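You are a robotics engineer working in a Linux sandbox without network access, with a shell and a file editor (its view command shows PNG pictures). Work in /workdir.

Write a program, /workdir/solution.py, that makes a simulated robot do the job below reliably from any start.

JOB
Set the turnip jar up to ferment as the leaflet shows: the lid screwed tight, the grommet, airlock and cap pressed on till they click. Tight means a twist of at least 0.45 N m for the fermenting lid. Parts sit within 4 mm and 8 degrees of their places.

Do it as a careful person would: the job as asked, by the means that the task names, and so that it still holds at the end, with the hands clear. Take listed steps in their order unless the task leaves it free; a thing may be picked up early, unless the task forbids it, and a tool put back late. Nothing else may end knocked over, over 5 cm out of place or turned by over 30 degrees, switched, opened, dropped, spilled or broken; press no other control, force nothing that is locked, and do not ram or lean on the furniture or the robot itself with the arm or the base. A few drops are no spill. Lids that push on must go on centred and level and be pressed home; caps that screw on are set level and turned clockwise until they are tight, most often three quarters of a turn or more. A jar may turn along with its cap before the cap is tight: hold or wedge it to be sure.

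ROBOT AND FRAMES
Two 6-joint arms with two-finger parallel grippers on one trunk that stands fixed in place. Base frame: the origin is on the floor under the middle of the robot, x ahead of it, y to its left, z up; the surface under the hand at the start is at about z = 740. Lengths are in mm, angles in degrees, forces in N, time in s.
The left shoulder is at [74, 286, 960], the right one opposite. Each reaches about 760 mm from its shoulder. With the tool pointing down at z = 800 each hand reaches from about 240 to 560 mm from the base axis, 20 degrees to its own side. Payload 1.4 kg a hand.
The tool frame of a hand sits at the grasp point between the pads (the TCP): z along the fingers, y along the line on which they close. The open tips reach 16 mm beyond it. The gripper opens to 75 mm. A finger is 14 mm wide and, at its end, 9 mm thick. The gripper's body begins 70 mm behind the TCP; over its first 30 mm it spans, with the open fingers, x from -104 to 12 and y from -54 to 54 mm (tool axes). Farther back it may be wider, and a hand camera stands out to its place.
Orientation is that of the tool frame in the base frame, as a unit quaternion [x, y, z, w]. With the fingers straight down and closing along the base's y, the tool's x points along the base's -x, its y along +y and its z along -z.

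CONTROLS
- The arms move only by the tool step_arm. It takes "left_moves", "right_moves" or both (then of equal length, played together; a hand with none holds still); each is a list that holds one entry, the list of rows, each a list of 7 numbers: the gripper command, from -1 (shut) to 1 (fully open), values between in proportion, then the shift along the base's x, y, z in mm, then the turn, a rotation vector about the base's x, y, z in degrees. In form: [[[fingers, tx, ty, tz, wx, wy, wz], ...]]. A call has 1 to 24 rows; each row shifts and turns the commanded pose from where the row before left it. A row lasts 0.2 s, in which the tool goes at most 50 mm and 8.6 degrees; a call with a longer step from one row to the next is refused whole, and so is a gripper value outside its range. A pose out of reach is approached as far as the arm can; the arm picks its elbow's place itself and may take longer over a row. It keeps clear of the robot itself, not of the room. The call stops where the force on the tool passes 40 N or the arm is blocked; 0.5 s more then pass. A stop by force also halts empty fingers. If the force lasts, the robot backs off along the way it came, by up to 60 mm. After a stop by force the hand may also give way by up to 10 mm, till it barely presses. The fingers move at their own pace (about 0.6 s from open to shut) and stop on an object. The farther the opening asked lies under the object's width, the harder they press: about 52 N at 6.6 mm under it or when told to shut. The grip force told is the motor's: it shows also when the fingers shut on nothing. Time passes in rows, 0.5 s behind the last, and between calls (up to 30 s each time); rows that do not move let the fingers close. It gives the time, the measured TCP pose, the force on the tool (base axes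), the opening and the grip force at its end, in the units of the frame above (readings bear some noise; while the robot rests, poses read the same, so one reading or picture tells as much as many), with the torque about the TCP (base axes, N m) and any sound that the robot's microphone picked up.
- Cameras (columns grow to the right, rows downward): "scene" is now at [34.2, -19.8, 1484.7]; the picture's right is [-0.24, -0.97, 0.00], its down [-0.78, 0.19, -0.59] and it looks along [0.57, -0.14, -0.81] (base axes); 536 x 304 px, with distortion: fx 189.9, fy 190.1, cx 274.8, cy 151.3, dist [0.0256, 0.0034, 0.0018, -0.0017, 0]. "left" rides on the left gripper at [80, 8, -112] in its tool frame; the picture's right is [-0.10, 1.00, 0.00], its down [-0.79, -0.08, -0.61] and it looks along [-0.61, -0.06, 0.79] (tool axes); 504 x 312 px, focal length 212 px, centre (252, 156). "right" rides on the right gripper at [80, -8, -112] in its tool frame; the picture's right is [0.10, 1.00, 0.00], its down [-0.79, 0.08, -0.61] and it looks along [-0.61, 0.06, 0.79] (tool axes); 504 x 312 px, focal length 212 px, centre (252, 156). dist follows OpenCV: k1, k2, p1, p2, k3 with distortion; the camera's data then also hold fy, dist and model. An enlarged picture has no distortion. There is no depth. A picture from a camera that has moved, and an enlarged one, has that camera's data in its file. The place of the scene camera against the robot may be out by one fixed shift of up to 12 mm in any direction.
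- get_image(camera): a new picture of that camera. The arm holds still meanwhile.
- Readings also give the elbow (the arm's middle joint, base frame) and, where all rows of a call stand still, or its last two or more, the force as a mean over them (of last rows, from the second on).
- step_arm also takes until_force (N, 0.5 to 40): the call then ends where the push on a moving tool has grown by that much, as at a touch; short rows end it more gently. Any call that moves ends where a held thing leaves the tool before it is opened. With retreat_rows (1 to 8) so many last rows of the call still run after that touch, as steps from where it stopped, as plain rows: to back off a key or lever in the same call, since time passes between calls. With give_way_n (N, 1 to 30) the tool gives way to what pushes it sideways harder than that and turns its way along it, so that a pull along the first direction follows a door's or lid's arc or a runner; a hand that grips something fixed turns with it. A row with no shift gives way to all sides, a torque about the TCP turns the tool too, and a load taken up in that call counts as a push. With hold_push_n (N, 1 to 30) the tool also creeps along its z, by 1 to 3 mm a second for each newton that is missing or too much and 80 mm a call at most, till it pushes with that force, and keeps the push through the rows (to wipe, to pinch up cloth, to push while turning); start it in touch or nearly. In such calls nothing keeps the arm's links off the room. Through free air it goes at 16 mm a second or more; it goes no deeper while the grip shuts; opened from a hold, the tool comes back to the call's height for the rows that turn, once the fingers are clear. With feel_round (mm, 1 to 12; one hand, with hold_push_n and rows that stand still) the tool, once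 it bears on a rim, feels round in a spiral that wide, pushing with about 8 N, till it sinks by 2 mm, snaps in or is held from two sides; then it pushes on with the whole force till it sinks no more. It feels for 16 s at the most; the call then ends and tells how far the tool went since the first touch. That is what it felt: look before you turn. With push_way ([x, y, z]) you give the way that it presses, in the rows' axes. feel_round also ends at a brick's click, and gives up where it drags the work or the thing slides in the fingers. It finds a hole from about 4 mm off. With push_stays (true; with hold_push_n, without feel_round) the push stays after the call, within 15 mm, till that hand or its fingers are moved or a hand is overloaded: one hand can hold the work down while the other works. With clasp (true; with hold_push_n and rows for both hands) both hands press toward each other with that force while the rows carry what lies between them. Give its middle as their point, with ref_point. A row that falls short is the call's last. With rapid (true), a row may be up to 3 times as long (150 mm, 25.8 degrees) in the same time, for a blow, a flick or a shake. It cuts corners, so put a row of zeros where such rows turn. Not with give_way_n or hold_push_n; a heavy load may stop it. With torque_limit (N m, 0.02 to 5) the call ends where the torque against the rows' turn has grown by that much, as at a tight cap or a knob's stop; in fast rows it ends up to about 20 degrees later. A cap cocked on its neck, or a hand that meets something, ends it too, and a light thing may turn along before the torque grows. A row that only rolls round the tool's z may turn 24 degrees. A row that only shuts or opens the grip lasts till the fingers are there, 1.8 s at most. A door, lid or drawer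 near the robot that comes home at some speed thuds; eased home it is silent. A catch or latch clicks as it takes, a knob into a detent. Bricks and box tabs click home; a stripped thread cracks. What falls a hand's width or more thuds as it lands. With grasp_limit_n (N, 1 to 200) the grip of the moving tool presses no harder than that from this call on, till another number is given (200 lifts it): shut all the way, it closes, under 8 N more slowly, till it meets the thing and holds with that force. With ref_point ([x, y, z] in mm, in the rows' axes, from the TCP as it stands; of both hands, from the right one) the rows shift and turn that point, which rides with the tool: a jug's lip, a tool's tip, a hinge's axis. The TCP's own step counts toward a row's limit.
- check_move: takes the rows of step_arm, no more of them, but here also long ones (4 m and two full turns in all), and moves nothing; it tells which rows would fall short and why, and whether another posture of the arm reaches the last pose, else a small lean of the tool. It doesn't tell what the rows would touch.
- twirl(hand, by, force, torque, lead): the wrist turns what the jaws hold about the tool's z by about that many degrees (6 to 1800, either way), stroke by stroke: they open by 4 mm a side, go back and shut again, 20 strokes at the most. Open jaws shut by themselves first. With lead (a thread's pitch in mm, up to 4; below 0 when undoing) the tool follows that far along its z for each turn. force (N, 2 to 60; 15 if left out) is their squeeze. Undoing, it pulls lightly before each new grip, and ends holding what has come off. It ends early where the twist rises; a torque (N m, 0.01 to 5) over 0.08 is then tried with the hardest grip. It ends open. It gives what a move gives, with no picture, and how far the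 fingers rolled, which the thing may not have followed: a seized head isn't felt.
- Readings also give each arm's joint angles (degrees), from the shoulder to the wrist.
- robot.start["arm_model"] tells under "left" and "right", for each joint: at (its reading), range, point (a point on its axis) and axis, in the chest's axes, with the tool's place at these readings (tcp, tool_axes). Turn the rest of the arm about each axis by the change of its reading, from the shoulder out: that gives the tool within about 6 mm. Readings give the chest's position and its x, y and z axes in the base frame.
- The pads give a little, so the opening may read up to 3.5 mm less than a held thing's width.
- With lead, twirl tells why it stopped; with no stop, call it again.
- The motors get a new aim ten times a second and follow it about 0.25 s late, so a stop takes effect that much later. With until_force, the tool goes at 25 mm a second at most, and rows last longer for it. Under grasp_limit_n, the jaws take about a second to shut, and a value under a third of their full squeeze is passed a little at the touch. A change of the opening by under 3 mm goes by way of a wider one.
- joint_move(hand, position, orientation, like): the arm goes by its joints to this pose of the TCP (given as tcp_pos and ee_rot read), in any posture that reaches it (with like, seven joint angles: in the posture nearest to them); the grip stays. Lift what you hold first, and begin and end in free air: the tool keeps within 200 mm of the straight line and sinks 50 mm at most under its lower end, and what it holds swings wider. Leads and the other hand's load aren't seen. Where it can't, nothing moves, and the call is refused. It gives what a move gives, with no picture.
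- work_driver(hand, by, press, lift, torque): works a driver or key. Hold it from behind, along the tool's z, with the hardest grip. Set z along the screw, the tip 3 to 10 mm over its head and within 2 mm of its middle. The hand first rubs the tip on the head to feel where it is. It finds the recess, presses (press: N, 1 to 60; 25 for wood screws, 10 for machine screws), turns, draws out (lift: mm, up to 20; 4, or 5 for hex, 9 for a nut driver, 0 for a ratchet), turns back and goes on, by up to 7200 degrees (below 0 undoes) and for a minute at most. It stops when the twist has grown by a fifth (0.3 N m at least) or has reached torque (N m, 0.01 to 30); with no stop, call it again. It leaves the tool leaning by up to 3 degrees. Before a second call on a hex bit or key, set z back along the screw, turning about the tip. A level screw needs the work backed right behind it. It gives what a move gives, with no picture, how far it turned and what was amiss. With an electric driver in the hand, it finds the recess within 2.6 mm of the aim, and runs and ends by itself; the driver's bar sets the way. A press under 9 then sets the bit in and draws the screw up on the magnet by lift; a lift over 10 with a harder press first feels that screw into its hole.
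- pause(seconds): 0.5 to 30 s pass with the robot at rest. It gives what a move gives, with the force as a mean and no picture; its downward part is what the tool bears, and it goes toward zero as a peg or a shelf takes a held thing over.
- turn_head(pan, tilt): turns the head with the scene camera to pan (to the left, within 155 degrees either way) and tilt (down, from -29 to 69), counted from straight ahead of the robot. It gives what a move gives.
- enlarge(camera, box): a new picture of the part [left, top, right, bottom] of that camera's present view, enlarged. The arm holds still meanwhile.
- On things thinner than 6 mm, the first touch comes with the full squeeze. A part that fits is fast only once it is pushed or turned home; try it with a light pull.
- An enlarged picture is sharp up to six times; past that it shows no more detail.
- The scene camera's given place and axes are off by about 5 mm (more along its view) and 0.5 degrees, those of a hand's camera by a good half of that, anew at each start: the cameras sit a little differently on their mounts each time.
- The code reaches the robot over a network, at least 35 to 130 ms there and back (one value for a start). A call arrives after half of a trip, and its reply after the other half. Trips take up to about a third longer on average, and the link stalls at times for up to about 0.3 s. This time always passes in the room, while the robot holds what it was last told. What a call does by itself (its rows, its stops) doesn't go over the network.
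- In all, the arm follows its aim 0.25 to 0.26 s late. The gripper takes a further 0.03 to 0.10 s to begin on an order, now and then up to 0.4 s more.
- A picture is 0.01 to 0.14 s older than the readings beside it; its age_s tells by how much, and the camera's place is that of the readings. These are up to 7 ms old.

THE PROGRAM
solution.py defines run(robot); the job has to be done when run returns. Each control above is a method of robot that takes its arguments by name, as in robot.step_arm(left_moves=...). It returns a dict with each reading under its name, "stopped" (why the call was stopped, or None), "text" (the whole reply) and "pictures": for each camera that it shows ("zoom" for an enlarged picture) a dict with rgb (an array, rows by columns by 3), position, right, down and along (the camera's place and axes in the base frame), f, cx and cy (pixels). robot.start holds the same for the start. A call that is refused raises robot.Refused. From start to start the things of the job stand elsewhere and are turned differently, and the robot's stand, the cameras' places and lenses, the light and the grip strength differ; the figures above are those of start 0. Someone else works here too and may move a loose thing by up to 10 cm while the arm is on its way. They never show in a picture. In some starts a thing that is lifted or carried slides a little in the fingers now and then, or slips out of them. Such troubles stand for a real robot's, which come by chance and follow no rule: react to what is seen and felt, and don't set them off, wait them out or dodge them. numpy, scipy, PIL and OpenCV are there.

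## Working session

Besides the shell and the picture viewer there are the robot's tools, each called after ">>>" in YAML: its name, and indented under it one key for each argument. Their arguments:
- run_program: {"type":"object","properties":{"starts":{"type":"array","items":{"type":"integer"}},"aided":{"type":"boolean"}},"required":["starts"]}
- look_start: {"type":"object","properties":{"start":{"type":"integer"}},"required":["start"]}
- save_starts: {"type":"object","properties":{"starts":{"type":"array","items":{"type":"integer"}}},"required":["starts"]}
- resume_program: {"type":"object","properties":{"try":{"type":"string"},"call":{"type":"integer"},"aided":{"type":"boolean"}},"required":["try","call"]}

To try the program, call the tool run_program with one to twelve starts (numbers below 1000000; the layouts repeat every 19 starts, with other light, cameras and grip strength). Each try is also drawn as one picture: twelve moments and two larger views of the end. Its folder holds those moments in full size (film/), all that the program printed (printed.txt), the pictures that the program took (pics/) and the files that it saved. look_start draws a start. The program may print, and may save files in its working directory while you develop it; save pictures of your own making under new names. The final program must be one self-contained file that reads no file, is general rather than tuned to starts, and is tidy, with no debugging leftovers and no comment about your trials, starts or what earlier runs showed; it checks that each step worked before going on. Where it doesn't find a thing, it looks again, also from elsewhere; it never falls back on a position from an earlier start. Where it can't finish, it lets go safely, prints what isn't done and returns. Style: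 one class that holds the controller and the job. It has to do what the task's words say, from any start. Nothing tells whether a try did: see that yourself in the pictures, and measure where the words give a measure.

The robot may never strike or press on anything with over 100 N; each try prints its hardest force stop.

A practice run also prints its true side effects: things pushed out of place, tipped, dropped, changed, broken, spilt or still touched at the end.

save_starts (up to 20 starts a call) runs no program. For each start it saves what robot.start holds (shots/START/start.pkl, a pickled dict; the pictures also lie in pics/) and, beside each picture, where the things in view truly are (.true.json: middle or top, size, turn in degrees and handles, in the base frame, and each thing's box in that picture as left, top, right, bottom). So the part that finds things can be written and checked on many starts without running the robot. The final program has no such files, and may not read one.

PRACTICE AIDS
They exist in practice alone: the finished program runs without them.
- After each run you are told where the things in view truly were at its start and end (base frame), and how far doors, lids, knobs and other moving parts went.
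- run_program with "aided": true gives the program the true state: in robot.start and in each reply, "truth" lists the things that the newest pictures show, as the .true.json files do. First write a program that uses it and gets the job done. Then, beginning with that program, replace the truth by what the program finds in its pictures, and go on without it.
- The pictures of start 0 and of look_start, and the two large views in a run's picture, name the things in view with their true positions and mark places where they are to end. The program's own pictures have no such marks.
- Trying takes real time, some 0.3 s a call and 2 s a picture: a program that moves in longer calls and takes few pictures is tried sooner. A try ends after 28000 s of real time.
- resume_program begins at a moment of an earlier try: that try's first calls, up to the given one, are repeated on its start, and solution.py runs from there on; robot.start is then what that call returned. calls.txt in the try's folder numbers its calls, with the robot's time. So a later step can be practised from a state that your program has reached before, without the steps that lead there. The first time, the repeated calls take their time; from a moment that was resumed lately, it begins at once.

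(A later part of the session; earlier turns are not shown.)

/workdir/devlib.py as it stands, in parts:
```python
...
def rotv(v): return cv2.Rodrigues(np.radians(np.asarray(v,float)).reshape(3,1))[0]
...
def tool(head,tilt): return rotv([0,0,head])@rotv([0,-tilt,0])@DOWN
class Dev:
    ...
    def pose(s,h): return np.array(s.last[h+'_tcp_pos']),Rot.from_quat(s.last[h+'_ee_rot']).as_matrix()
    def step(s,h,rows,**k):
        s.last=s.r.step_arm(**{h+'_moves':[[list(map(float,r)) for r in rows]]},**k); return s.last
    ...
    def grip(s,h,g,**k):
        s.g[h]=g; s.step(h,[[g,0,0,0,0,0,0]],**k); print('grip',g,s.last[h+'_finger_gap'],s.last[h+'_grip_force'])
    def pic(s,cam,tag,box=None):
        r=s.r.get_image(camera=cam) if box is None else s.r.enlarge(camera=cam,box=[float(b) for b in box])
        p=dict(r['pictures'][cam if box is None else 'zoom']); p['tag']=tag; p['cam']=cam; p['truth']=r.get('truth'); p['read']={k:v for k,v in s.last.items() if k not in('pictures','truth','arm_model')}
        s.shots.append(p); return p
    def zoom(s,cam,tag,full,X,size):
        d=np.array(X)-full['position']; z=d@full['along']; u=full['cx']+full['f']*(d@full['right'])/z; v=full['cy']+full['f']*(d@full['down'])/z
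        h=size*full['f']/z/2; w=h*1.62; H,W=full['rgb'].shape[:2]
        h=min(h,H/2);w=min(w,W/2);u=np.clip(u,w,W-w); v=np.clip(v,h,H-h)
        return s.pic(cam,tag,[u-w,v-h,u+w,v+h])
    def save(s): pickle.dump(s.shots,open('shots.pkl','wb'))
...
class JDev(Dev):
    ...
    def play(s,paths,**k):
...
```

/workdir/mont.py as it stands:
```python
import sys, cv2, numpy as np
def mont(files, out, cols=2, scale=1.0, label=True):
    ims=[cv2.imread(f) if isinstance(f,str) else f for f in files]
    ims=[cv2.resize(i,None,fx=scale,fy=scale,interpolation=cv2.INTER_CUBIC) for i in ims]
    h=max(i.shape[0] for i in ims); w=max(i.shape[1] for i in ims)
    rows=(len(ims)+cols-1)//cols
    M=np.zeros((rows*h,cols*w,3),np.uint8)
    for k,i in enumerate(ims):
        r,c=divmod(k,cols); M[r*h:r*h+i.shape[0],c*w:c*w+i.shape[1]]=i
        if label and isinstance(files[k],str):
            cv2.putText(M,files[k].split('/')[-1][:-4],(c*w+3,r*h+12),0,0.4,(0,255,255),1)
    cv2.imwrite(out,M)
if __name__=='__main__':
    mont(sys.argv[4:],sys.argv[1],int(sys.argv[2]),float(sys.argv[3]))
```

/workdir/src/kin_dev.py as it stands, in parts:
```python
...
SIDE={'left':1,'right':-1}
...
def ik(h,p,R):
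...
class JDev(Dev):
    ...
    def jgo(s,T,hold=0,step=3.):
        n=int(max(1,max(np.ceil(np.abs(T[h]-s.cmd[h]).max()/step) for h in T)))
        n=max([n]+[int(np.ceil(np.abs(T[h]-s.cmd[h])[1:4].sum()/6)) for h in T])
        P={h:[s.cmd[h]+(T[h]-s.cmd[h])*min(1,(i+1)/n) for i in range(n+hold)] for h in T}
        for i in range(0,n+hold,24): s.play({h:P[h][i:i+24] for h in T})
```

>>> run_program:
  starts: [6]

```text
start 6: the program ran to its end; ended at 201 s after 92 calls; force stops 0; side effects: none; picture: runs/006_start6/film.png
truly, at the start (base frame, mm): turnip jar middle [407.0, 32.0, 815.0], turned -81.0 degrees; pickle follower middle [366.0, 247.0, 772.0], turned -155.0 degrees; stoneware weight middle [507.0, 360.0, 755.0], turned -103.0 degrees; stoneware weight middle [309.0, 343.0, 747.0], turned 90.0 degrees; jar gasket middle [548.0, 224.0, 761.0], turned -88.0 degrees; airlock bell middle [319.0, -250.0, 757.0], turned 129.0 degrees; fermenting lid middle [567.0, -146.0, 766.0], turned -5.0 degrees; lid grommet middle [381.0, -104.0, 758.0], turned -91.0 degrees; airlock cup middle [607.0, -283.0, 782.0], turned -83.0 degrees; airlock cap middle [448.0, -335.0, 752.0], turned -151.0 degrees; white fermenting board middle [491.0, 277.0, 748.0], turned -88.0 degrees; grey fermenting board middle [482.0, -197.0, 754.0], turned -87.0 degrees
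truly, at the end (base frame, mm): turnip jar middle [407.0, 32.0, 815.0], turned -81.0 degrees; pickle follower middle [366.0, 247.0, 772.0], turned -155.0 degrees; stoneware weight middle [507.0, 360.0, 755.0], turned -103.0 degrees; stoneware weight middle [309.0, 343.0, 747.0], turned 90.0 degrees; jar gasket middle [548.0, 224.0, 761.0], turned -88.0 degrees; airlock bell middle [319.0, -250.0, 757.0], turned 129.0 degrees; fermenting lid middle [567.0, -146.0, 766.0], turned -5.0 degrees; lid grommet middle [381.0, -104.0, 758.0], turned -91.0 degrees; airlock cup middle [607.0, -283.0, 782.0], turned -83.0 degrees; airlock cap middle [448.0, -335.0, 752.0], turned -151.0 degrees; grey fermenting board middle [482.0, -197.0, 754.0], turned -87.0 degrees; white fermenting board middle [491.0, 277.0, 748.0], turned -88.0 degrees
64 [ 404.7 -481.1  770.9] [ 0.43 -0.9  -0.61  0.66  0.66  0.41] [1.1, -0.2, 2.3] [0.02, 0.09, -0.06]
758 [ 404.1 -480.9  764. ] [ 0.43 -0.83 -0.44  0.53  0.66  0.41] [1.3, 0.4, 2.1] [0.04, 0.12, -0.06]
752 [ 404.5 -481.   758.5] [ 0.33 -0.89 -0.54  0.68  0.66  0.31] [0.9, 0.1, 1.6] [0.01, 0.09, -0.06]
746 [ 404.6 -481.5  752.7] [ 0.33 -0.86 -0.51  0.72  0.56  0.31] [0.0, 0.4, 2.1] [0.03, 0.09, -0.06]
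740 [ 404.9 -481.8  751.8] [ 0.33 -1.96 -0.54  1.55  0.56  0.31] [-2.4, 2.5, 8.3] [0.01, 0.13, -0.02]
734 [ 405.  -481.7  751.3] [ 0.33 -3.16 -0.33  2.45  0.56  0.31] [-6.4, 3.6, 16.5] [0.04, 0.12, -0.05]
728 [ 404.9 -482.3  750.7] [ 0.33 -4.39 -0.29  3.63  0.56  0.31] [-10.6, 6.5, 24.2] [-0.01, 0.15, -0.05]
722 [ 404.9 -482.4  750.3] [ 0.23 -5.63 -0.12  4.5   0.56  0.31] [-13.2, 7.4, 30.3] [0.0, 0.14, -0.09]
[ 398.4 -478.2  768.4] [ 0.33  1.01  0.43 -1.29  0.56  0.41]
stopped in row 8 (right hand): the force on the tool changed by as much as was asked; the commanded pose now lies on the row's line, as far along as the tool got (array([ 401.2, -479.8,  752.1]), array([[-0.74,  0.43,  0.52],
       [ 0.35,  0.9 , -0.25],
       [-0.58, -0.  , -0.82]])) [-0.7, 1.6, 3.3]
None (array([ 401.2, -480. ,  751.4]), array([[-0.74,  0.43,  0.52],
       [ 0.35,  0.9 , -0.25],
       [-0.58, -0.  , -0.82]])) [-8.1, 5.8, 16.5]
time_s: 198.1
left_tcp_pos: [271.3, 422.5, 994.8]
left_ee_rot: [-0.179, 0.984, 0.001, -0.005]
left_force: [-0.2, -1.9, -0.3]
left_mean force: [0.04, -0.11, -0.1]
left_moment: [0.02, 0.03, 0.0]
left_finger_gap: 74.9
left_grip_force: 0.1
left_joint angles: [-28.5, 3.9, 0.0, 97.3, 79.4, 90.3, -7.9]
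left_elbow: [94.5, 321.4, 1223.3]
right_tcp_pos: [401.2, -480.0, 751.4]
right_ee_rot: [0.208, 0.93, -0.068, 0.295]
right_force: [-8.1, 5.8, 16.5]
right_mean force: [-7.47, 4.69, 16.57]
right_moment: [-0.04, 0.05, -0.07]
right_finger_gap: 0.0
right_grip_force: 37.8
right_joint angles: [-28.2, 30.0, 0.0, 132.4, -17.5, 88.5, -2.5]
right_elbow: [197.1, -371.2, 1189.6]
right joints allow a turn about the tool's z of: [120.0, -120.0]
chest position: [-0.3, 0.4, 959.9]
chest axes: [[1.0, 0.0, 0.0005], [0.0, 1.0, -0.0004], [-0.0005, 0.0004, 1.0]]
head pan, tilt: [8.3, 64.4]
None (array([ 401.1, -480. ,  751.4]), array([[-0.74,  0.43,  0.52],
       [ 0.35,  0.9 , -0.25],
       [-0.58, -0.  , -0.82]])) [-7.9, 4.1, 17.1]
None (array([ 395.2, -476.9,  780. ]), array([[-0.75,  0.43,  0.51],
       [ 0.35,  0.9 , -0.24],
       [-0.56, -0.  , -0.83]])) [-0.3, 1.8, -3.2]
```

```bash
cd /workdir; grep -v "^left_\|^chest\|elbow" runs/006_start6/printed.txt | cut -c1-200
```

```text
h1 mean [-0.07  0.08  0.23  0.07 -0.01 -0.12 -0.    0.21  0.2  -0.22  0.05  0.07] 
   sd [0.22 0.49 0.21 0.14 0.21 0.37 0.1  0.41 0.17 0.42 0.23 0.23] 
   pos [-1.48  0.93 -1.9  -0.47 -0.01 -2.37] [1.13 1.92 3.56 2.   1.07 2.25]
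h1b mean [-0.11  0.19  0.22 -0.01  0.02 -0.13  0.02  0.12  0.38 -0.26  0.03  0.04] 
   sd [0.17 0.2  0.12 0.11 0.05 0.27 0.06 0.12 0.22 0.3  0.16 0.08] 
   pos [-1.18  1.22 -2.52 -1.08 -0.37 -2.68] [1.06 1.12 1.72 1.08 0.69 1.16]
h2 mean [ 0.01  0.27 -0.05  0.15  0.06  0.   -0.01  0.31  0.23 -0.17 -0.07  0.05] 
   sd [0.14 0.16 0.21 0.15 0.05 0.07 0.09 0.11 0.15 0.16 0.13 0.08] 
   pos [-0.5   0.17 -1.65 -0.99  0.13 -3.05] [0.28 0.97 0.26 0.52 0.38 0.59]
h2s mean [-0.12  0.29  0.15  0.01  0.05 -0.08 -0.05  0.09  0.52 -0.36 -0.1  -0.02] 
   sd [0.11 0.14 0.15 0.08 0.05 0.21 0.08 0.11 0.14 0.2  0.05 0.11] 
   pos [-0.93  1.39 -2.57 -1.48 -0.39 -3.01] [0.75 0.77 0.65 0.64 0.61 0.84]
h1c mean [-0.25 -0.05  0.21  0.15 -0.06 -0.27  0.07 -0.01  0.53 -0.23 -0.16  0.07] 
   sd [0.25 0.68 0.24 0.25 0.23 0.41 0.16 0.56 0.31 0.58 0.37 0.25] 
   pos [-1.05  2.13 -1.03 -1.79  0.5  -2.54] [1.57 1.83 5.09 2.59 2.52 4.63]
grip -1 0.0 38.0
tilt 0
770 [ 405.5 -478.2  780. ] [ 0.3  -1.26 -0.58  0.84 -0.6   0.6 ] [0.4, 0.2, 1.7] [0.08, 0.04, -0.04]
764 [ 406.1 -478.7  775.3] [ 0.3  -1.37 -0.54  0.9  -0.6   0.5 ] [0.9, -0.1, 1.4] [0.06, 0.07, -0.04]
758 [ 406.5 -479.   768.6] [ 0.3  -1.19 -0.76  0.85 -0.6   0.5 ] [1.1, 0.0, 3.3] [0.07, 0.01, -0.05]
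752 [ 405.8 -478.8  762.6] [ 0.2  -1.34 -0.45  0.78 -0.6   0.5 ] [1.1, 1.2, 2.1] [0.07, 0.04, -0.05]
746 [ 405.6 -479.   757. ] [ 0.2 -1.4 -0.4  0.8 -0.6  0.4] [0.4, -0.2, 3.2] [0.07, 0.06, -0.04]
740 [ 405.7 -479.2  756.5] [ 0.2  -2.18 -0.53  1.61 -0.6   0.4 ] [-0.1, 1.2, 5.8] [0.02, 0.07, -0.02]
734 [ 405.7 -479.2  756.1] [ 0.2  -2.87 -0.62  2.49 -0.6   0.4 ] [0.0, 1.2, 8.6] [-0.01, 0.08, -0.03]
728 [ 405.6 -479.4  755.8] [ 0.2  -3.68 -0.68  3.27 -0.6   0.4 ] [-2.4, 2.1, 10.7] [-0.02, 0.07, 0.0]
722 [ 405.6 -479.5  755.6] [ 0.2  -4.41 -0.71  4.12 -0.6   0.3 ] [-4.0, 4.1, 14.1] [-0.04, 0.03, -0.02]
716 [ 405.5 -479.3  755.4] [ 0.2  -5.25 -0.71  4.96 -0.6   0.3 ] [-3.2, 4.2, 17.8] [-0.04, 0.03, -0.05]
710 [ 405.7 -479.4  755.1] [ 0.2  -5.71 -1.37  6.48 -0.6   0.3 ] [-4.2, 3.2, 21.0] [-0.01, 0.06, -0.04]
704 [ 405.7 -479.4  754.9] [ 0.2  -6.48 -1.3   7.29 -0.6   0.3 ] [-4.1, 4.0, 23.1] [-0.02, 0.02, -0.03]
[ 401.4 -476.7  767.4] [ 0.3   1.12  0.05 -0.87 -0.6   0.4 ]
tilt 35
770 [ 404.3 -480.9  775.4] [ 0.43 -0.69 -0.54  0.57  0.66  0.41] [0.5, -0.5, 3.4] [0.01, 0.06, -0.06]
764 [ 404.7 -481.1  770.9] [ 0.43 -0.9  -0.61  0.66  0.66  0.41] [1.1, -0.2, 2.3] [0.02, 0.09, -0.06]
758 [ 404.1 -480.9  764. ] [ 0.43 -0.83 -0.44  0.53  0.66  0.41] [1.3, 0.4, 2.1] [0.04, 0.12, -0.06]
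752 [ 404.5 -481.   758.5] [ 0.33 -0.89 -0.54  0.68  0.66  0.31] [0.9, 0.1, 1.6] [0.01, 0.09, -0.06]
746 [ 404.6 -481.5  752.7] [ 0.33 -0.86 -0.51  0.72  0.56  0.31] [0.0, 0.4, 2.1] [0.03, 0.09, -0.06]
740 [ 404.9 -481.8  751.8] [ 0.33 -1.96 -0.54  1.55  0.56  0.31] [-2.4, 2.5, 8.3] [0.01, 0.13, -0.02]
734 [ 405.  -481.7  751.3] [ 0.33 -3.16 -0.33  2.45  0.56  0.31] [-6.4, 3.6, 16.5] [0.04, 0.12, -0.05]
728 [ 404.9 -482.3  750.7] [ 0.33 -4.39 -0.29  3.63  0.56  0.31] [-10.6, 6.5, 24.2] [-0.01, 0.15, -0.05]
722 [ 404.9 -482.4  750.3] [ 0.23 -5.63 -0.12  4.5   0.56  0.31] [-13.2, 7.4, 30.3] [0.0, 0.14, -0.09]
[ 398.4 -478.2  768.4] [ 0.33  1.01  0.43 -1.29  0.56  0.41]
stopped in row 8 (right hand): the force on the tool changed by as much as was asked; the commanded pose now lies on the row's line, as far along as the tool got (array([ 401.2, -479.8,  752.1]), arra
       [ 0.35,  0.9 , -0.25],
       [-0.58, -0.  , -0.82]])) [-0.7, 1.6, 3.3]
None (array([ 401.2, -480. ,  751.4]), array([[-0.74,  0.43,  0.52],
       [ 0.35,  0.9 , -0.25],
       [-0.58, -0.  , -0.82]])) [-8.1, 5.8, 16.5]
time_s: 198.1
right_tcp_pos: [401.2, -480.0, 751.4]
right_ee_rot: [0.208, 0.93, -0.068, 0.295]
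right_force: [-8.1, 5.8, 16.5]
right_mean force: [-7.47, 4.69, 16.57]
right_moment: [-0.04, 0.05, -0.07]
right_finger_gap: 0.0
right_grip_force: 37.8
right_joint angles: [-28.2, 30.0, 0.0, 132.4, -17.5, 88.5, -2.5]
right joints allow a turn about the tool's z of: [120.0, -120.0]
head pan, tilt: [8.3, 64.4]
None (array([ 401.1, -480. ,  751.4]), array([[-0.74,  0.43,  0.52],
       [ 0.35,  0.9 , -0.25],
       [-0.58, -0.  , -0.82]])) [-7.9, 4.1, 17.1]
None (array([ 395.2, -476.9,  780. ]), array([[-0.75,  0.43,  0.51],
       [ 0.35,  0.9 , -0.24],
       [-0.56, -0.  , -0.83]])) [-0.3, 1.8, -3.2]
```

```bash
cd /workdir
cp devlib.py solution.py; cat >> solution.py <<'E'
def campose(h,X,dist,head,elev):
    # tool pose whose camera looks at X from dist, elev degrees above level; X ~12 deg above image centre
    R=tool(head,90-elev-37.7+16); v=rotv([0,0,head])@np.array([np.cos(np.radians(elev)),0,-np.sin(np.radians(elev))])
    return np.array(X)-dist*v-R@[80,8*SIDE[h],-112],R
def run(robot):
    d=JDev(robot)
    park={h:ik(h,[270,420*s,1000],tool(20*s,0)) for h,s in SIDE.items()}
    d.jgo(park,2)
    def to(h,p,R):
        q=ik(h,p,R); d.jgo({h:q},3); print(h,np.array(p),d.pose(h)[0]-p)
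    to('left',[420,300,900],tool(0,5)); to('right',[420,-420,900],tool(-30,5))
    for g in (1,0.4,-0.3,-1):
        for h in SIDE:
            d.grip(h,g); d.step(h,[[g,0,0,0,0,0,0]]*2); d.pic(h,f'fing{g}_full'); d.pic(h,f'fing{g}',[162,100,342,212])
    for h in SIDE: d.grip(h,1)
    # gripper from the side
    to('right',[400,-60,1080],tool(70,75)); to('left',[400,170,1040],tool(0,30))
    d.pic('right','side_full'); d.pic('scene','side_s_full'); d.pic('right','side',[102,0,402,186])
    d.jgo(park,2)
    T={'lid':(567,-146,766),'grommet':(381,-104,758),'cup':(607,-283,782),'cap':(448,-335,752),'jar':(407,32,860),'follower':(366,247,772),'weight':(507,360,755),'gasket':(548,224,761)}
    S={'lid':90,'grommet':40,'cup':90,'cap':50,'bell':60,'jar':110,'follower':80,'weight':50,'gasket':80}
    for n,X in T.items():
        X=np.array(X,float); h='right' if X[1]<0 else 'left'; sy=300*SIDE[h]
        hd=np.degrees(np.arctan2(X[1]-sy,X[0]-60))
        if n=='jar': d.jgo(park,2)
        for el,dist in ((20,200),(45,180)) if n!='jar' else ((3,230),(25,220),(55,210)):
            if n=='follower' or n=='grommet': el=max(el,30)
            P,R=campose(h,X,dist,hd,el)
            if ik(h,P,R) is None: print('no',n,el); continue
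            q,R0=d.pose(h); to(h,[q[0],q[1],max(q[2],900)],R0); to(h,[P[0],P[1],max(P[2],900)],R); to(h,P,R)
            f=d.pic(h,n+'_full'); d.zoom(h,n,f,X,S[n]*1.3)
    d.save()
E
```

```text
(no output)
```

>>> run_program:
  starts: [6]
  aided: true

```text
start 6: the program ran to its end; ended at 227 s after 139 calls; force stops 0; side effects: none; picture: runs/007_start6/film.png
truly, at the start (base frame, mm): turnip jar middle [407.0, 32.0, 815.0], turned -81.0 degrees; pickle follower middle [366.0, 247.0, 772.0], turned -155.0 degrees; stoneware weight middle [507.0, 360.0, 755.0], turned -103.0 degrees; stoneware weight middle [309.0, 343.0, 747.0], turned 90.0 degrees; jar gasket middle [548.0, 224.0, 761.0], turned -88.0 degrees; airlock bell middle [319.0, -250.0, 757.0], turned 129.0 degrees; fermenting lid middle [567.0, -146.0, 766.0], turned -5.0 degrees; lid grommet middle [381.0, -104.0, 758.0], turned -91.0 degrees; airlock cup middle [607.0, -283.0, 782.0], turned -83.0 degrees; airlock cap middle [448.0, -335.0, 752.0], turned -151.0 degrees; white fermenting board middle [491.0, 277.0, 748.0], turned -88.0 degrees; grey fermenting board middle [482.0, -197.0, 754.0], turned -87.0 degrees
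truly, at the end (base frame, mm): turnip jar middle [407.0, 32.0, 815.0], turned -81.0 degrees; pickle follower middle [366.0, 247.0, 772.0], turned -155.0 degrees; stoneware weight middle [507.0, 360.0, 755.0], turned -103.0 degrees; stoneware weight middle [309.0, 343.0, 747.0], turned 90.0 degrees; jar gasket middle [548.0, 224.0, 761.0], turned -88.0 degrees; airlock bell middle [319.0, -250.0, 757.0], turned 129.0 degrees; fermenting lid middle [567.0, -146.0, 766.0], turned -5.0 degrees; lid grommet middle [381.0, -104.0, 758.0], turned -91.0 degrees; airlock cup middle [607.0, -283.0, 782.0], turned -83.0 degrees; airlock cap middle [448.0, -335.0, 752.0], turned -151.0 degrees; white fermenting board middle [491.0, 277.0, 748.0], turned -88.0 degrees; fermenting leaflet middle [770.0, -30.0, 873.0], turned -82.0 degrees; grey fermenting board middle [482.0, -197.0, 754.0], turned -87.0 degrees
]
grip 1 74.9 0.0
grip 1 75.0 0.2
grip 0.4 53.1 0.2
grip 0.4 52.8 0.0
grip -0.3 25.7 0.1
grip -0.3 25.9 0.1
grip -1 0.0 43.2
grip -1 0.0 43.3
grip 1 74.9 0.0
grip 1 74.7 0.0
right [ 400  -60 1080] [ 5.3 -2.4 -3.8]
left [ 400  170 1040] [ 0.6  3.  -0.2]
right [ 271.  -416.7  999.7] [ 1.   0.7 -0.1]
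right [ 515.8 -153.2  900. ] [ 2.  -0.9 12.6]
right [ 515.8 -153.2  819.6] [ 3.   0.1 10.4]
right [ 518.8 -153.1  900. ] [ -3.2  -1.2 -16.5]
right [ 555.6 -141.1  900. ] [ 0.1 -1.1  7.1]
right [ 555.6 -141.1  822.1] [ 4.7  0.6 14.2]
right [ 560.3 -140.5  900. ] [ -3.   -0.5 -23.9]
right [ 341.8 -118.5  900. ] [ 1.8 -2.8 -1.4]
right [ 341.8 -118.5  819.7] [ 3.1 -1.2  6.8]
right [ 344.9 -119.7  900. ] [-3.6 -3.5 -8.1]
right [ 368.7 -102.1  900. ] [-0.4 -2.8 -0.1]
right [ 368.7 -102.1  814.1] [ 0.6 -1.2  9.6]
right [ 369.3 -103.3  900. ] [ -1.8  -1.8 -11.2]
right [ 555.7 -276.6  900. ] [-9.6  0.9 -1.4]
right [ 555.7 -276.6  835.6] [ 3.1  1.5 11.2]
right [ 558.8 -275.1  900. ] [ -4.7  -0.1 -16.3]
right [ 597.3 -275.3  900. ] [1.6 1.7 8.2]
right [ 597.3 -275.3  838.1] [ 4.5  1.8 17.1]
right [ 601.8 -273.5  900. ] [ -1.9   0.2 -14.3]
right [ 397.8 -322.4  900. ] [ 0.1  0.3 -3.5]
right [ 397.8 -322.4  805.6] [3.3 0.3 5.1]
right [ 401.1 -322.1  900. ] [-2.6  0.1 -8.5]
right [ 439.3 -326.2  900. ] [-2.  -0.   1.2]
right [ 439.3 -326.2  808.1] [ 5.  -1.1  9.3]
left [271.2 421.7 997.5] [ 0.1  0.2 -0.2]
left [327.3  83.4 900. ] [ 3.7  2.4 -4.1]
left [327.3  83.4 897.9] [ 4.   2.2 -1.3]
left [331.3  85.6 900. ] [-0.2  1.5 -4.6]
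left [351.2  65.  926.3] [-0.7  3.7 -1.1]
left [351.2  65.  926.3] [-0.7  3.6 -1. ]
left [350.5  68.6 925.3] [-0.1  0.3  0.2]
left [388.8  36.  941.4] [0.  2.4 4.7]
left [388.8  36.  941.4] [0.1 2.2 4.8]
left [388.9  38.2 946.2] [0.3 0.  1. ]
left [324.2 246.1 900. ] [-0.1 -4.5  0. ]
left [324.2 246.1 833.7] [ 4.1 -3.7  5.9]
left [328.3 242.4 900. ] [-3.6  0.4 -8.6]
left [355.3 240.7 900. ] [-4.3 -1.7 -1.6]
left [355.3 240.7 828.1] [ 3.4 -2.4  7.2]
left [358.7 238.3 900. ] [-6.   0.9 -9.3]
left [457.4 345.3 900. ] [ 3.9 -2.9  8.5]
left [457.4 345.3 808.6] [ 5.7 -2.5  8.7]
left [463.1 342.8 900. ] [ -4.7  -2.3 -14.5]
left [498.6 350.8 900. ] [-1.6 -1.9  4.4]
left [498.6 350.8 811.1] [ 6.  -1.3 12.5]
left [504.6 349.5 900. ] [ -3.9  -0.7 -18.1]
left [496.3 224.  900. ] [ 0.8  3.6 -6.5]
left [496.3 224.  814.6] [ 6.8  0.9 11. ]
left [503.1 224.9 900. ] [ -4.7   2.9 -15.4]
left [537.4 217.6 900. ] [-0.6  2.   5.3]
left [537.4 217.6 817.1] [ 4.5  1.1 15.2]
```

```bash
cd /workdir; python3 - <<'E'
import pickle,cv2
from mont import mont
S=pickle.load(open('runs/007_start6/shots.pkl','rb'))
print([(i,s['tag']) for i,s in enumerate(S)])
g=lambda L:[S[i]['rgb'][:,:,::-1].copy() for i in L]
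mont(g([0,1,5,9,13,15,16,17,18]),'tmp/a.png',3,1.2)
mont(g([i for i in range(19,len(S)) if not S[i]['tag'].endswith('full')]),'tmp/b.png',4,1)
E
```

```text
[(0, 'fing1_full'), (1, 'fing1'), (2, 'fing1_full'), (3, 'fing1'), (4, 'fing0.4_full'), (5, 'fing0.4'), (6, 'fing0.4_full'), (7, 'fing0.4'), (8, 'fing-0.3_full'), (9, 'fing-0.3'), (10, 'fing-0.3_full'), (11, 'fing-0.3'), (12, 'fing-1_full'), (13, 'fing-1'), (14, 'fing-1_full'), (15, 'fing-1'), (16, 'side_full'), (17, 'side_s_full'), (18, 'side'), (19, 'lid_full'), (20, 'lid'), (21, 'lid_full'), (22, 'lid'), (23, 'grommet_full'), (24, 'grommet'), (25, 'grommet_full'), (26, 'grommet'), (27, 'cup_full'), (28, 'cup'), (29, 'cup_full'), (30, 'cup'), (31, 'cap_full'), (32, 'cap'), (33, 'cap_full'), (34, 'cap'), (35, 'jar_full'), (36, 'jar'), (37, 'jar_full'), (38, 'jar'), (39, 'jar_full'), (40, 'jar'), (41, 'follower_full'), (42, 'follower'), (43, 'follower_full'), (44, 'follower'), (45, 'weight_full'), (46, 'weight'), (47, 'weight_full'), (48, 'weight'), (49, 'gasket_full'), (50, 'gasket'), (51, 'gasket_full'), (52, 'gasket')]
```

View /workdir/tmp/a.png

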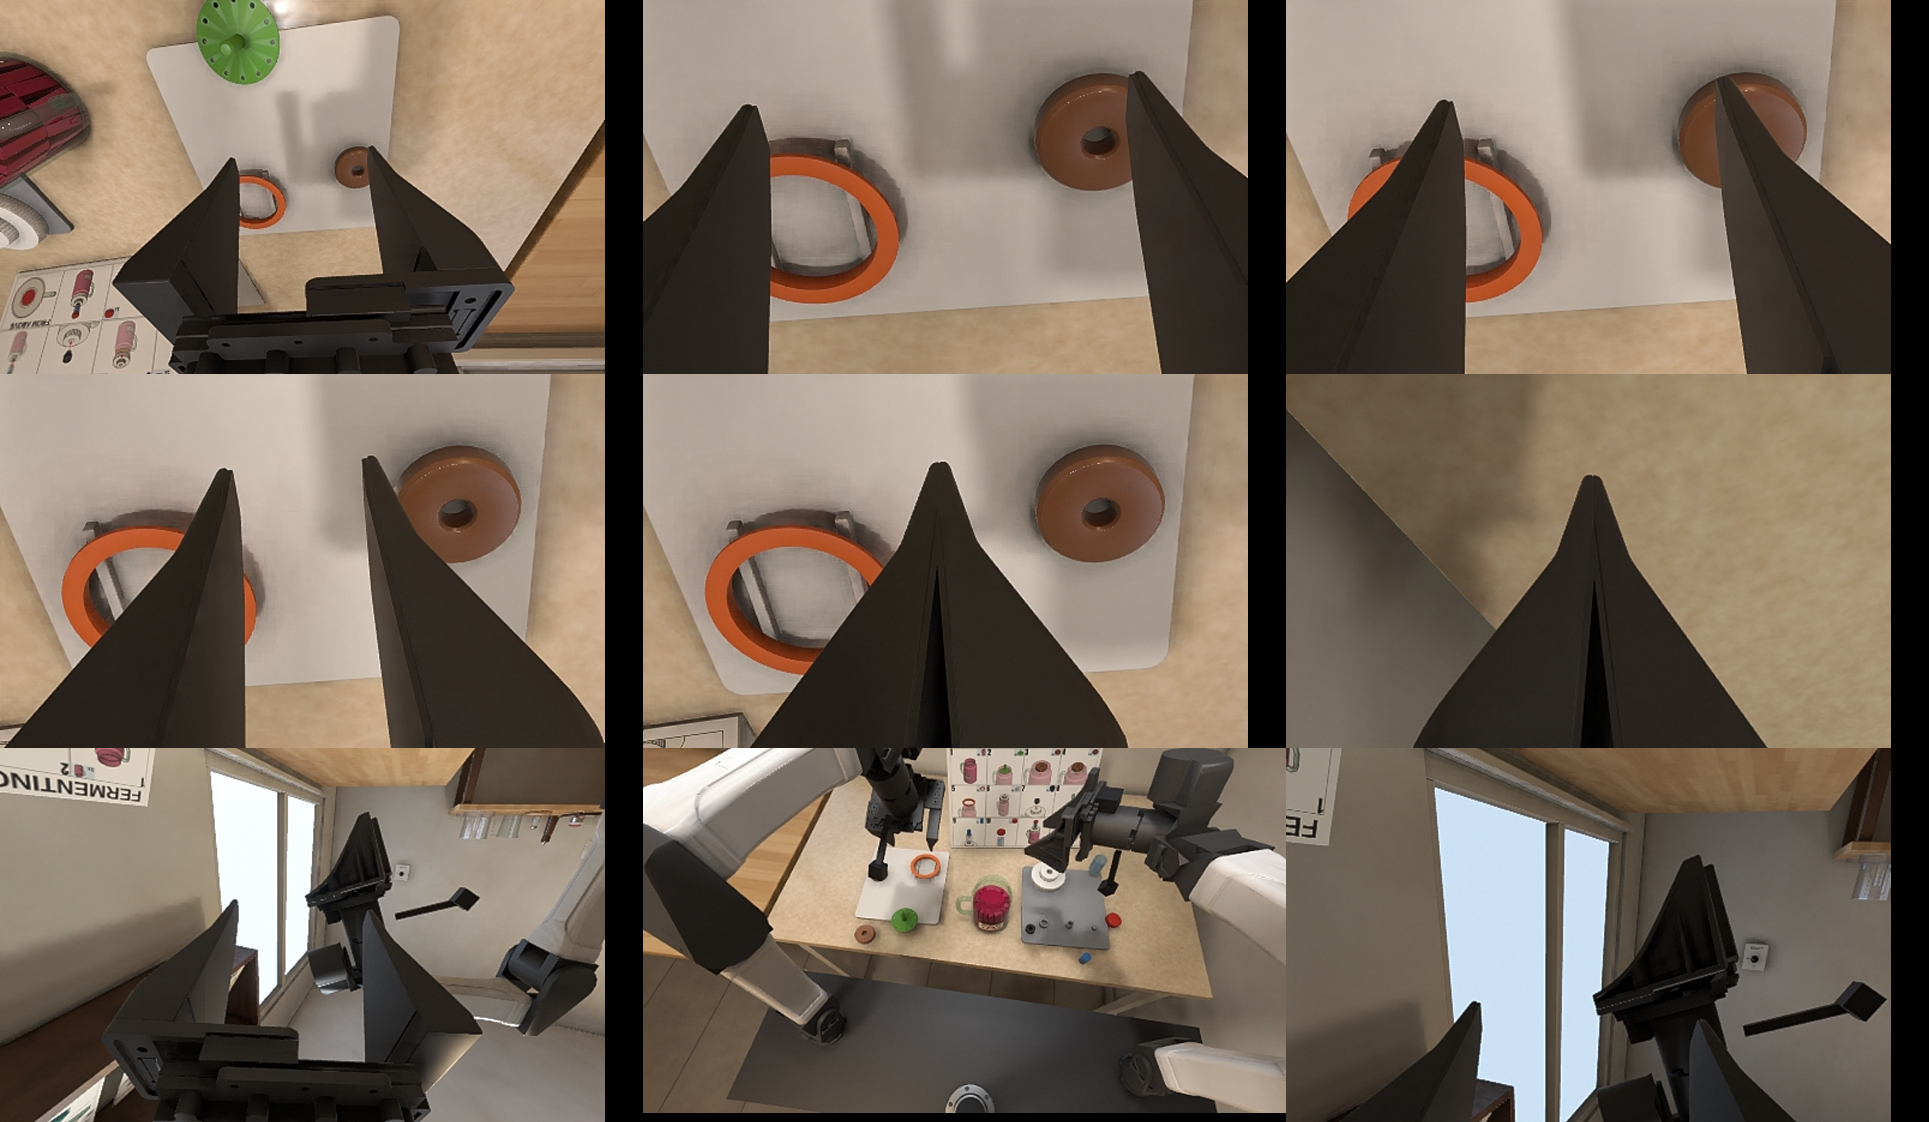

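View /workdir/tmp/b.png

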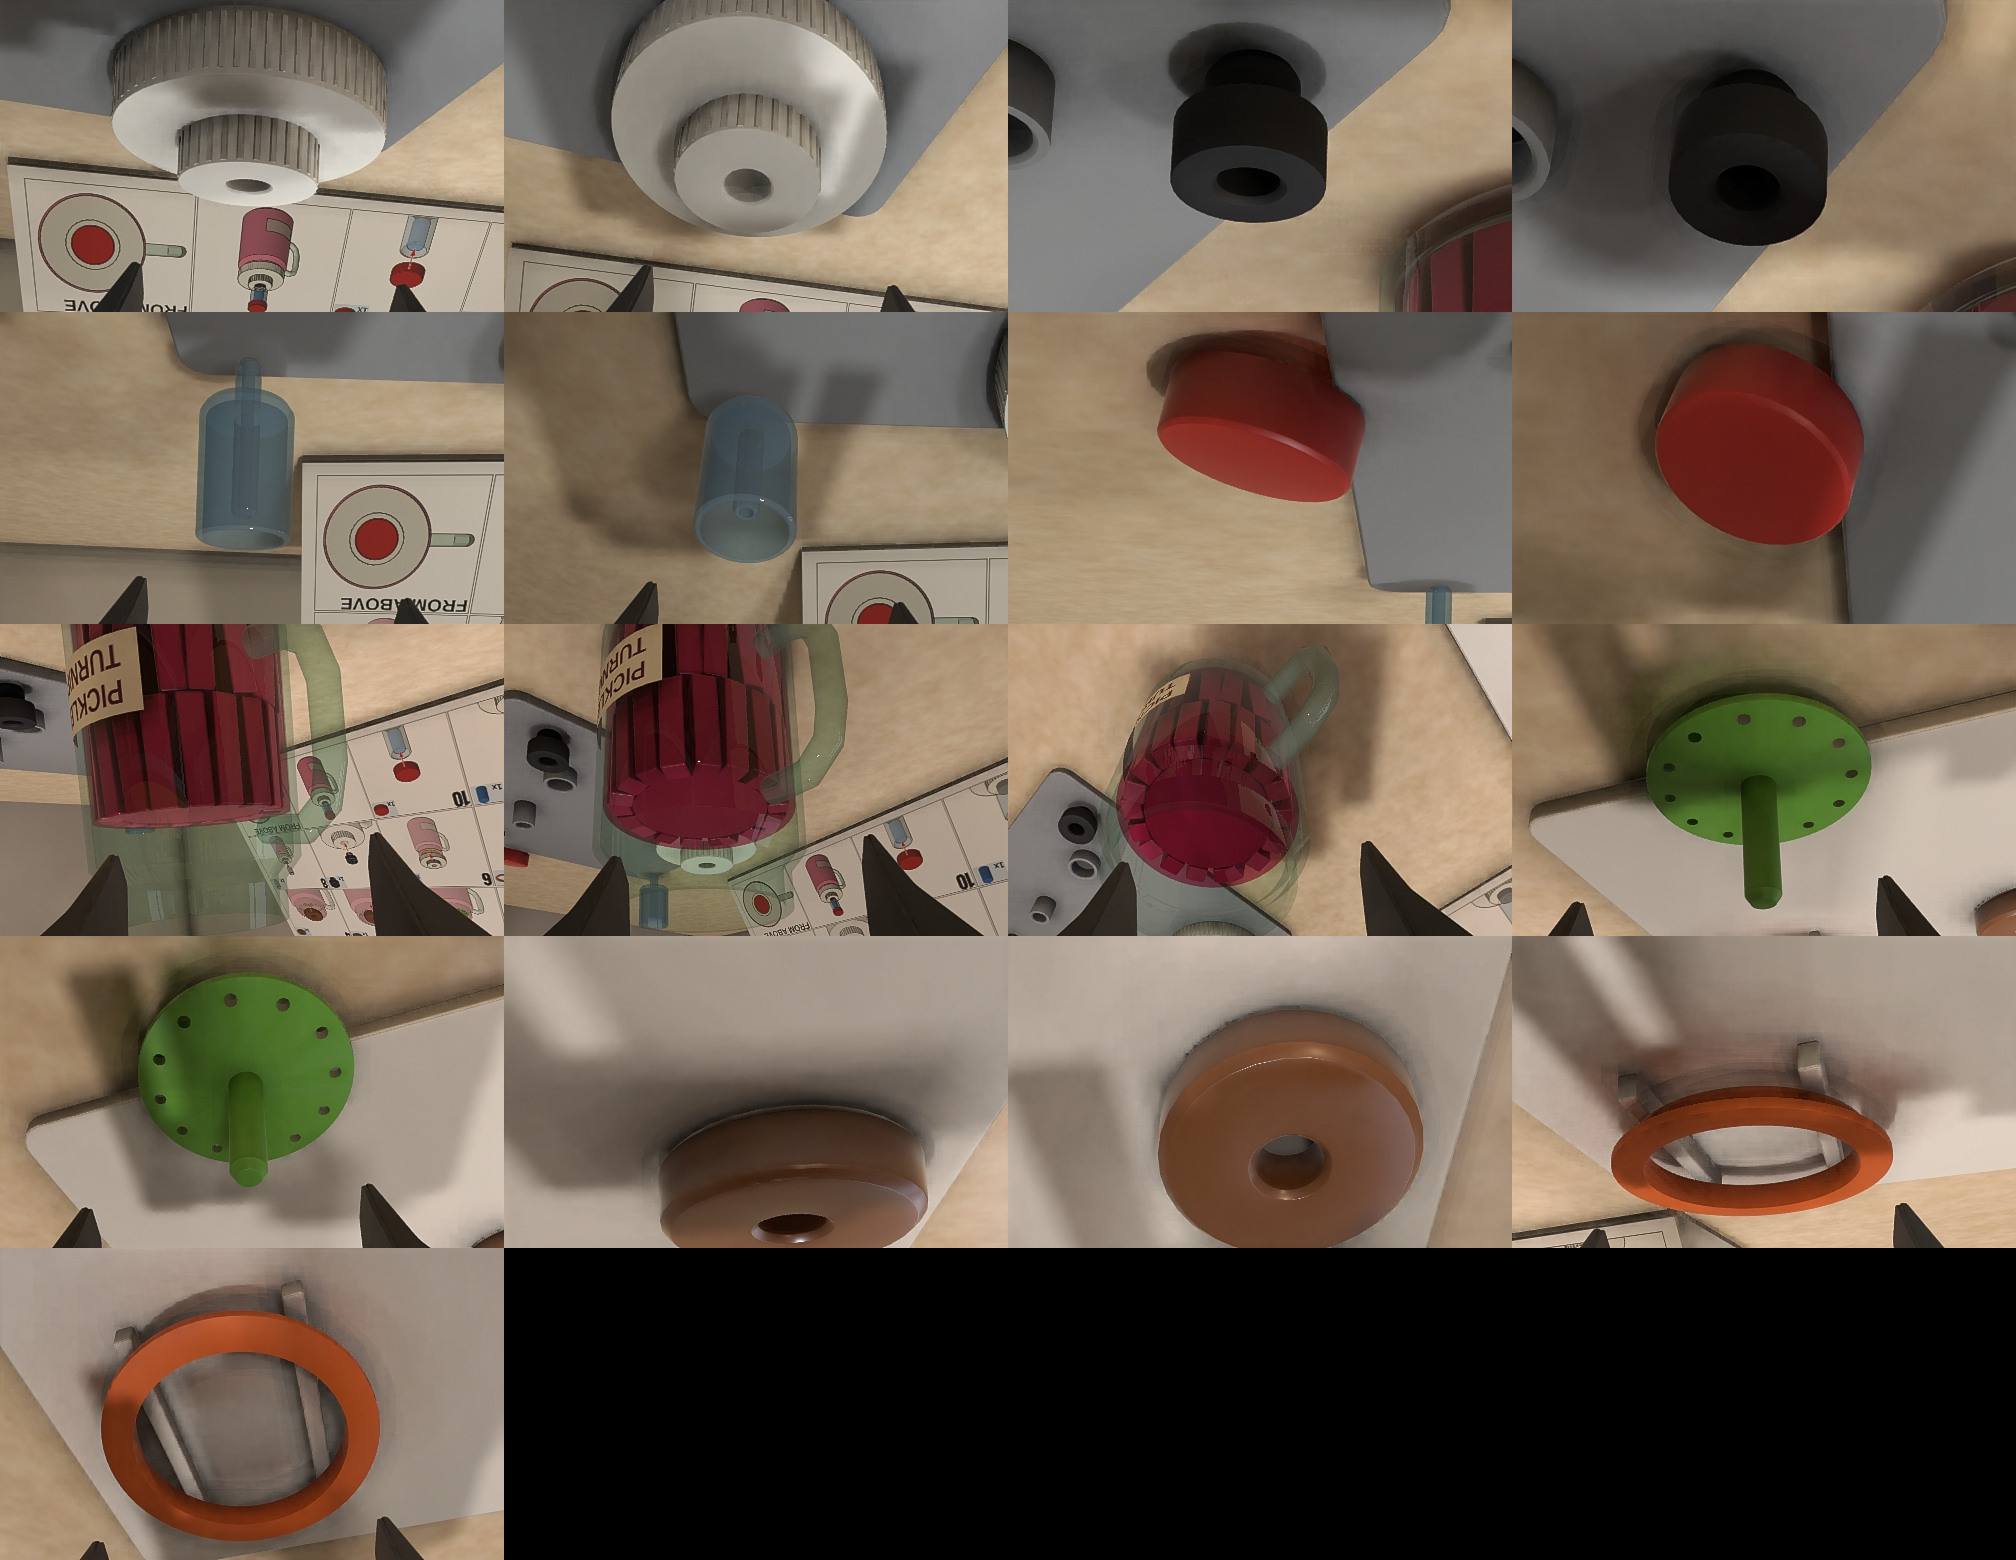

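```bash
cd /workdir; cp devlib.py solution.py; cat >> solution.py <<'E'
def run(robot):
    d=JDev(robot)
    park={h:ik(h,[290,375*s,1100],tool(12*s,35)) for h,s in SIDE.items()}
    d.jgo(park,2,step=5)
    d.last=robot.turn_head(pan=0,tilt=60)
    f=d.pic('scene','scene_full'); T={}
    def note(p):
        for t in p['truth']: T[t['name']+str(t['centre'])]=t
    note(f)
    for x in (330,570):
        for y in (330,0,-360):
            note(d.zoom('scene','tile',f,[x,y,750],290))
    note(d.zoom('scene','tile',f,[700,0,850],480))
    jar=[t for t in T.values() if 'turnip' in t['name']][0]['centre']
    d.zoom('scene','s_jar',f,np.array(jar)+[0,0,20],200)
    d.jgo({h:ik(h,[330,330*s,960],tool(0,10)) for h,s in SIDE.items()},2,step=5)
    for g in (1,-1):
        d.g={'left':g,'right':g}; d.play({h:[d.cmd[h]]*6 for h in SIDE})
        for h in SIDE: d.pic(h,f'fing{g}',[162,100,342,212])
    d.g={'left':1,'right':1}
    things=[t for t in T.values() if 'board' not in t['name'] and 'leaflet' not in t['name']]
    for h in SIDE:
        o='left' if h=='right' else 'right'; d.jgo({o:park[o]},step=5)
        for t in sorted(things,key=lambda t:t['centre'][1]):
            X=np.array(t['centre'],float); isjar='turnip' in t['name']
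            if not isjar and (X[1]>jar[1])!=(h=='left'): continue
            if isjar: X[2]=870
            hd=np.degrees(np.arctan2(X[1]-300*SIDE[h],X[0]-60)); r=np.hypot(X[1]-300*SIDE[h],X[0]-60)
            for tl in np.arange(np.clip((r-260)/8,0,35),60,5):
                R=tool(hd,tl); P=X-R[:,2]*65
                near=np.hypot(*(X[:2]-jar[:2]))<190
                if near: P[2]=935
                if ik(h,P,R) is not None and ik(h,[P[0],P[1],935],R) is not None and ik(h,[P[0],P[1],935],R)[3]<86: break
            else: continue
            q,R0=d.pose(h)
            for a,b in(([q[0],q[1],max(q[2],935)],R0),([P[0],P[1],935],R),(P,R)):
                if ik(h,a,b) is not None: d.jgo({h:ik(h,a,b)},2 if a is P else 0,step=5)
            f=d.pic(h,t['name']+'_full'); f['thing']=t; p=d.zoom(h,t['name'],f,X,max(t['size'])+50); p['thing']=t
        q,R0=d.pose(h)
        if ik(h,[q[0],q[1],935],R0) is not None: d.jgo({h:ik(h,[q[0],q[1],935],R0)},step=5)
    d.shots[0]['all']=list(T.values()); d.save()
E
```

```text
(no output)
```

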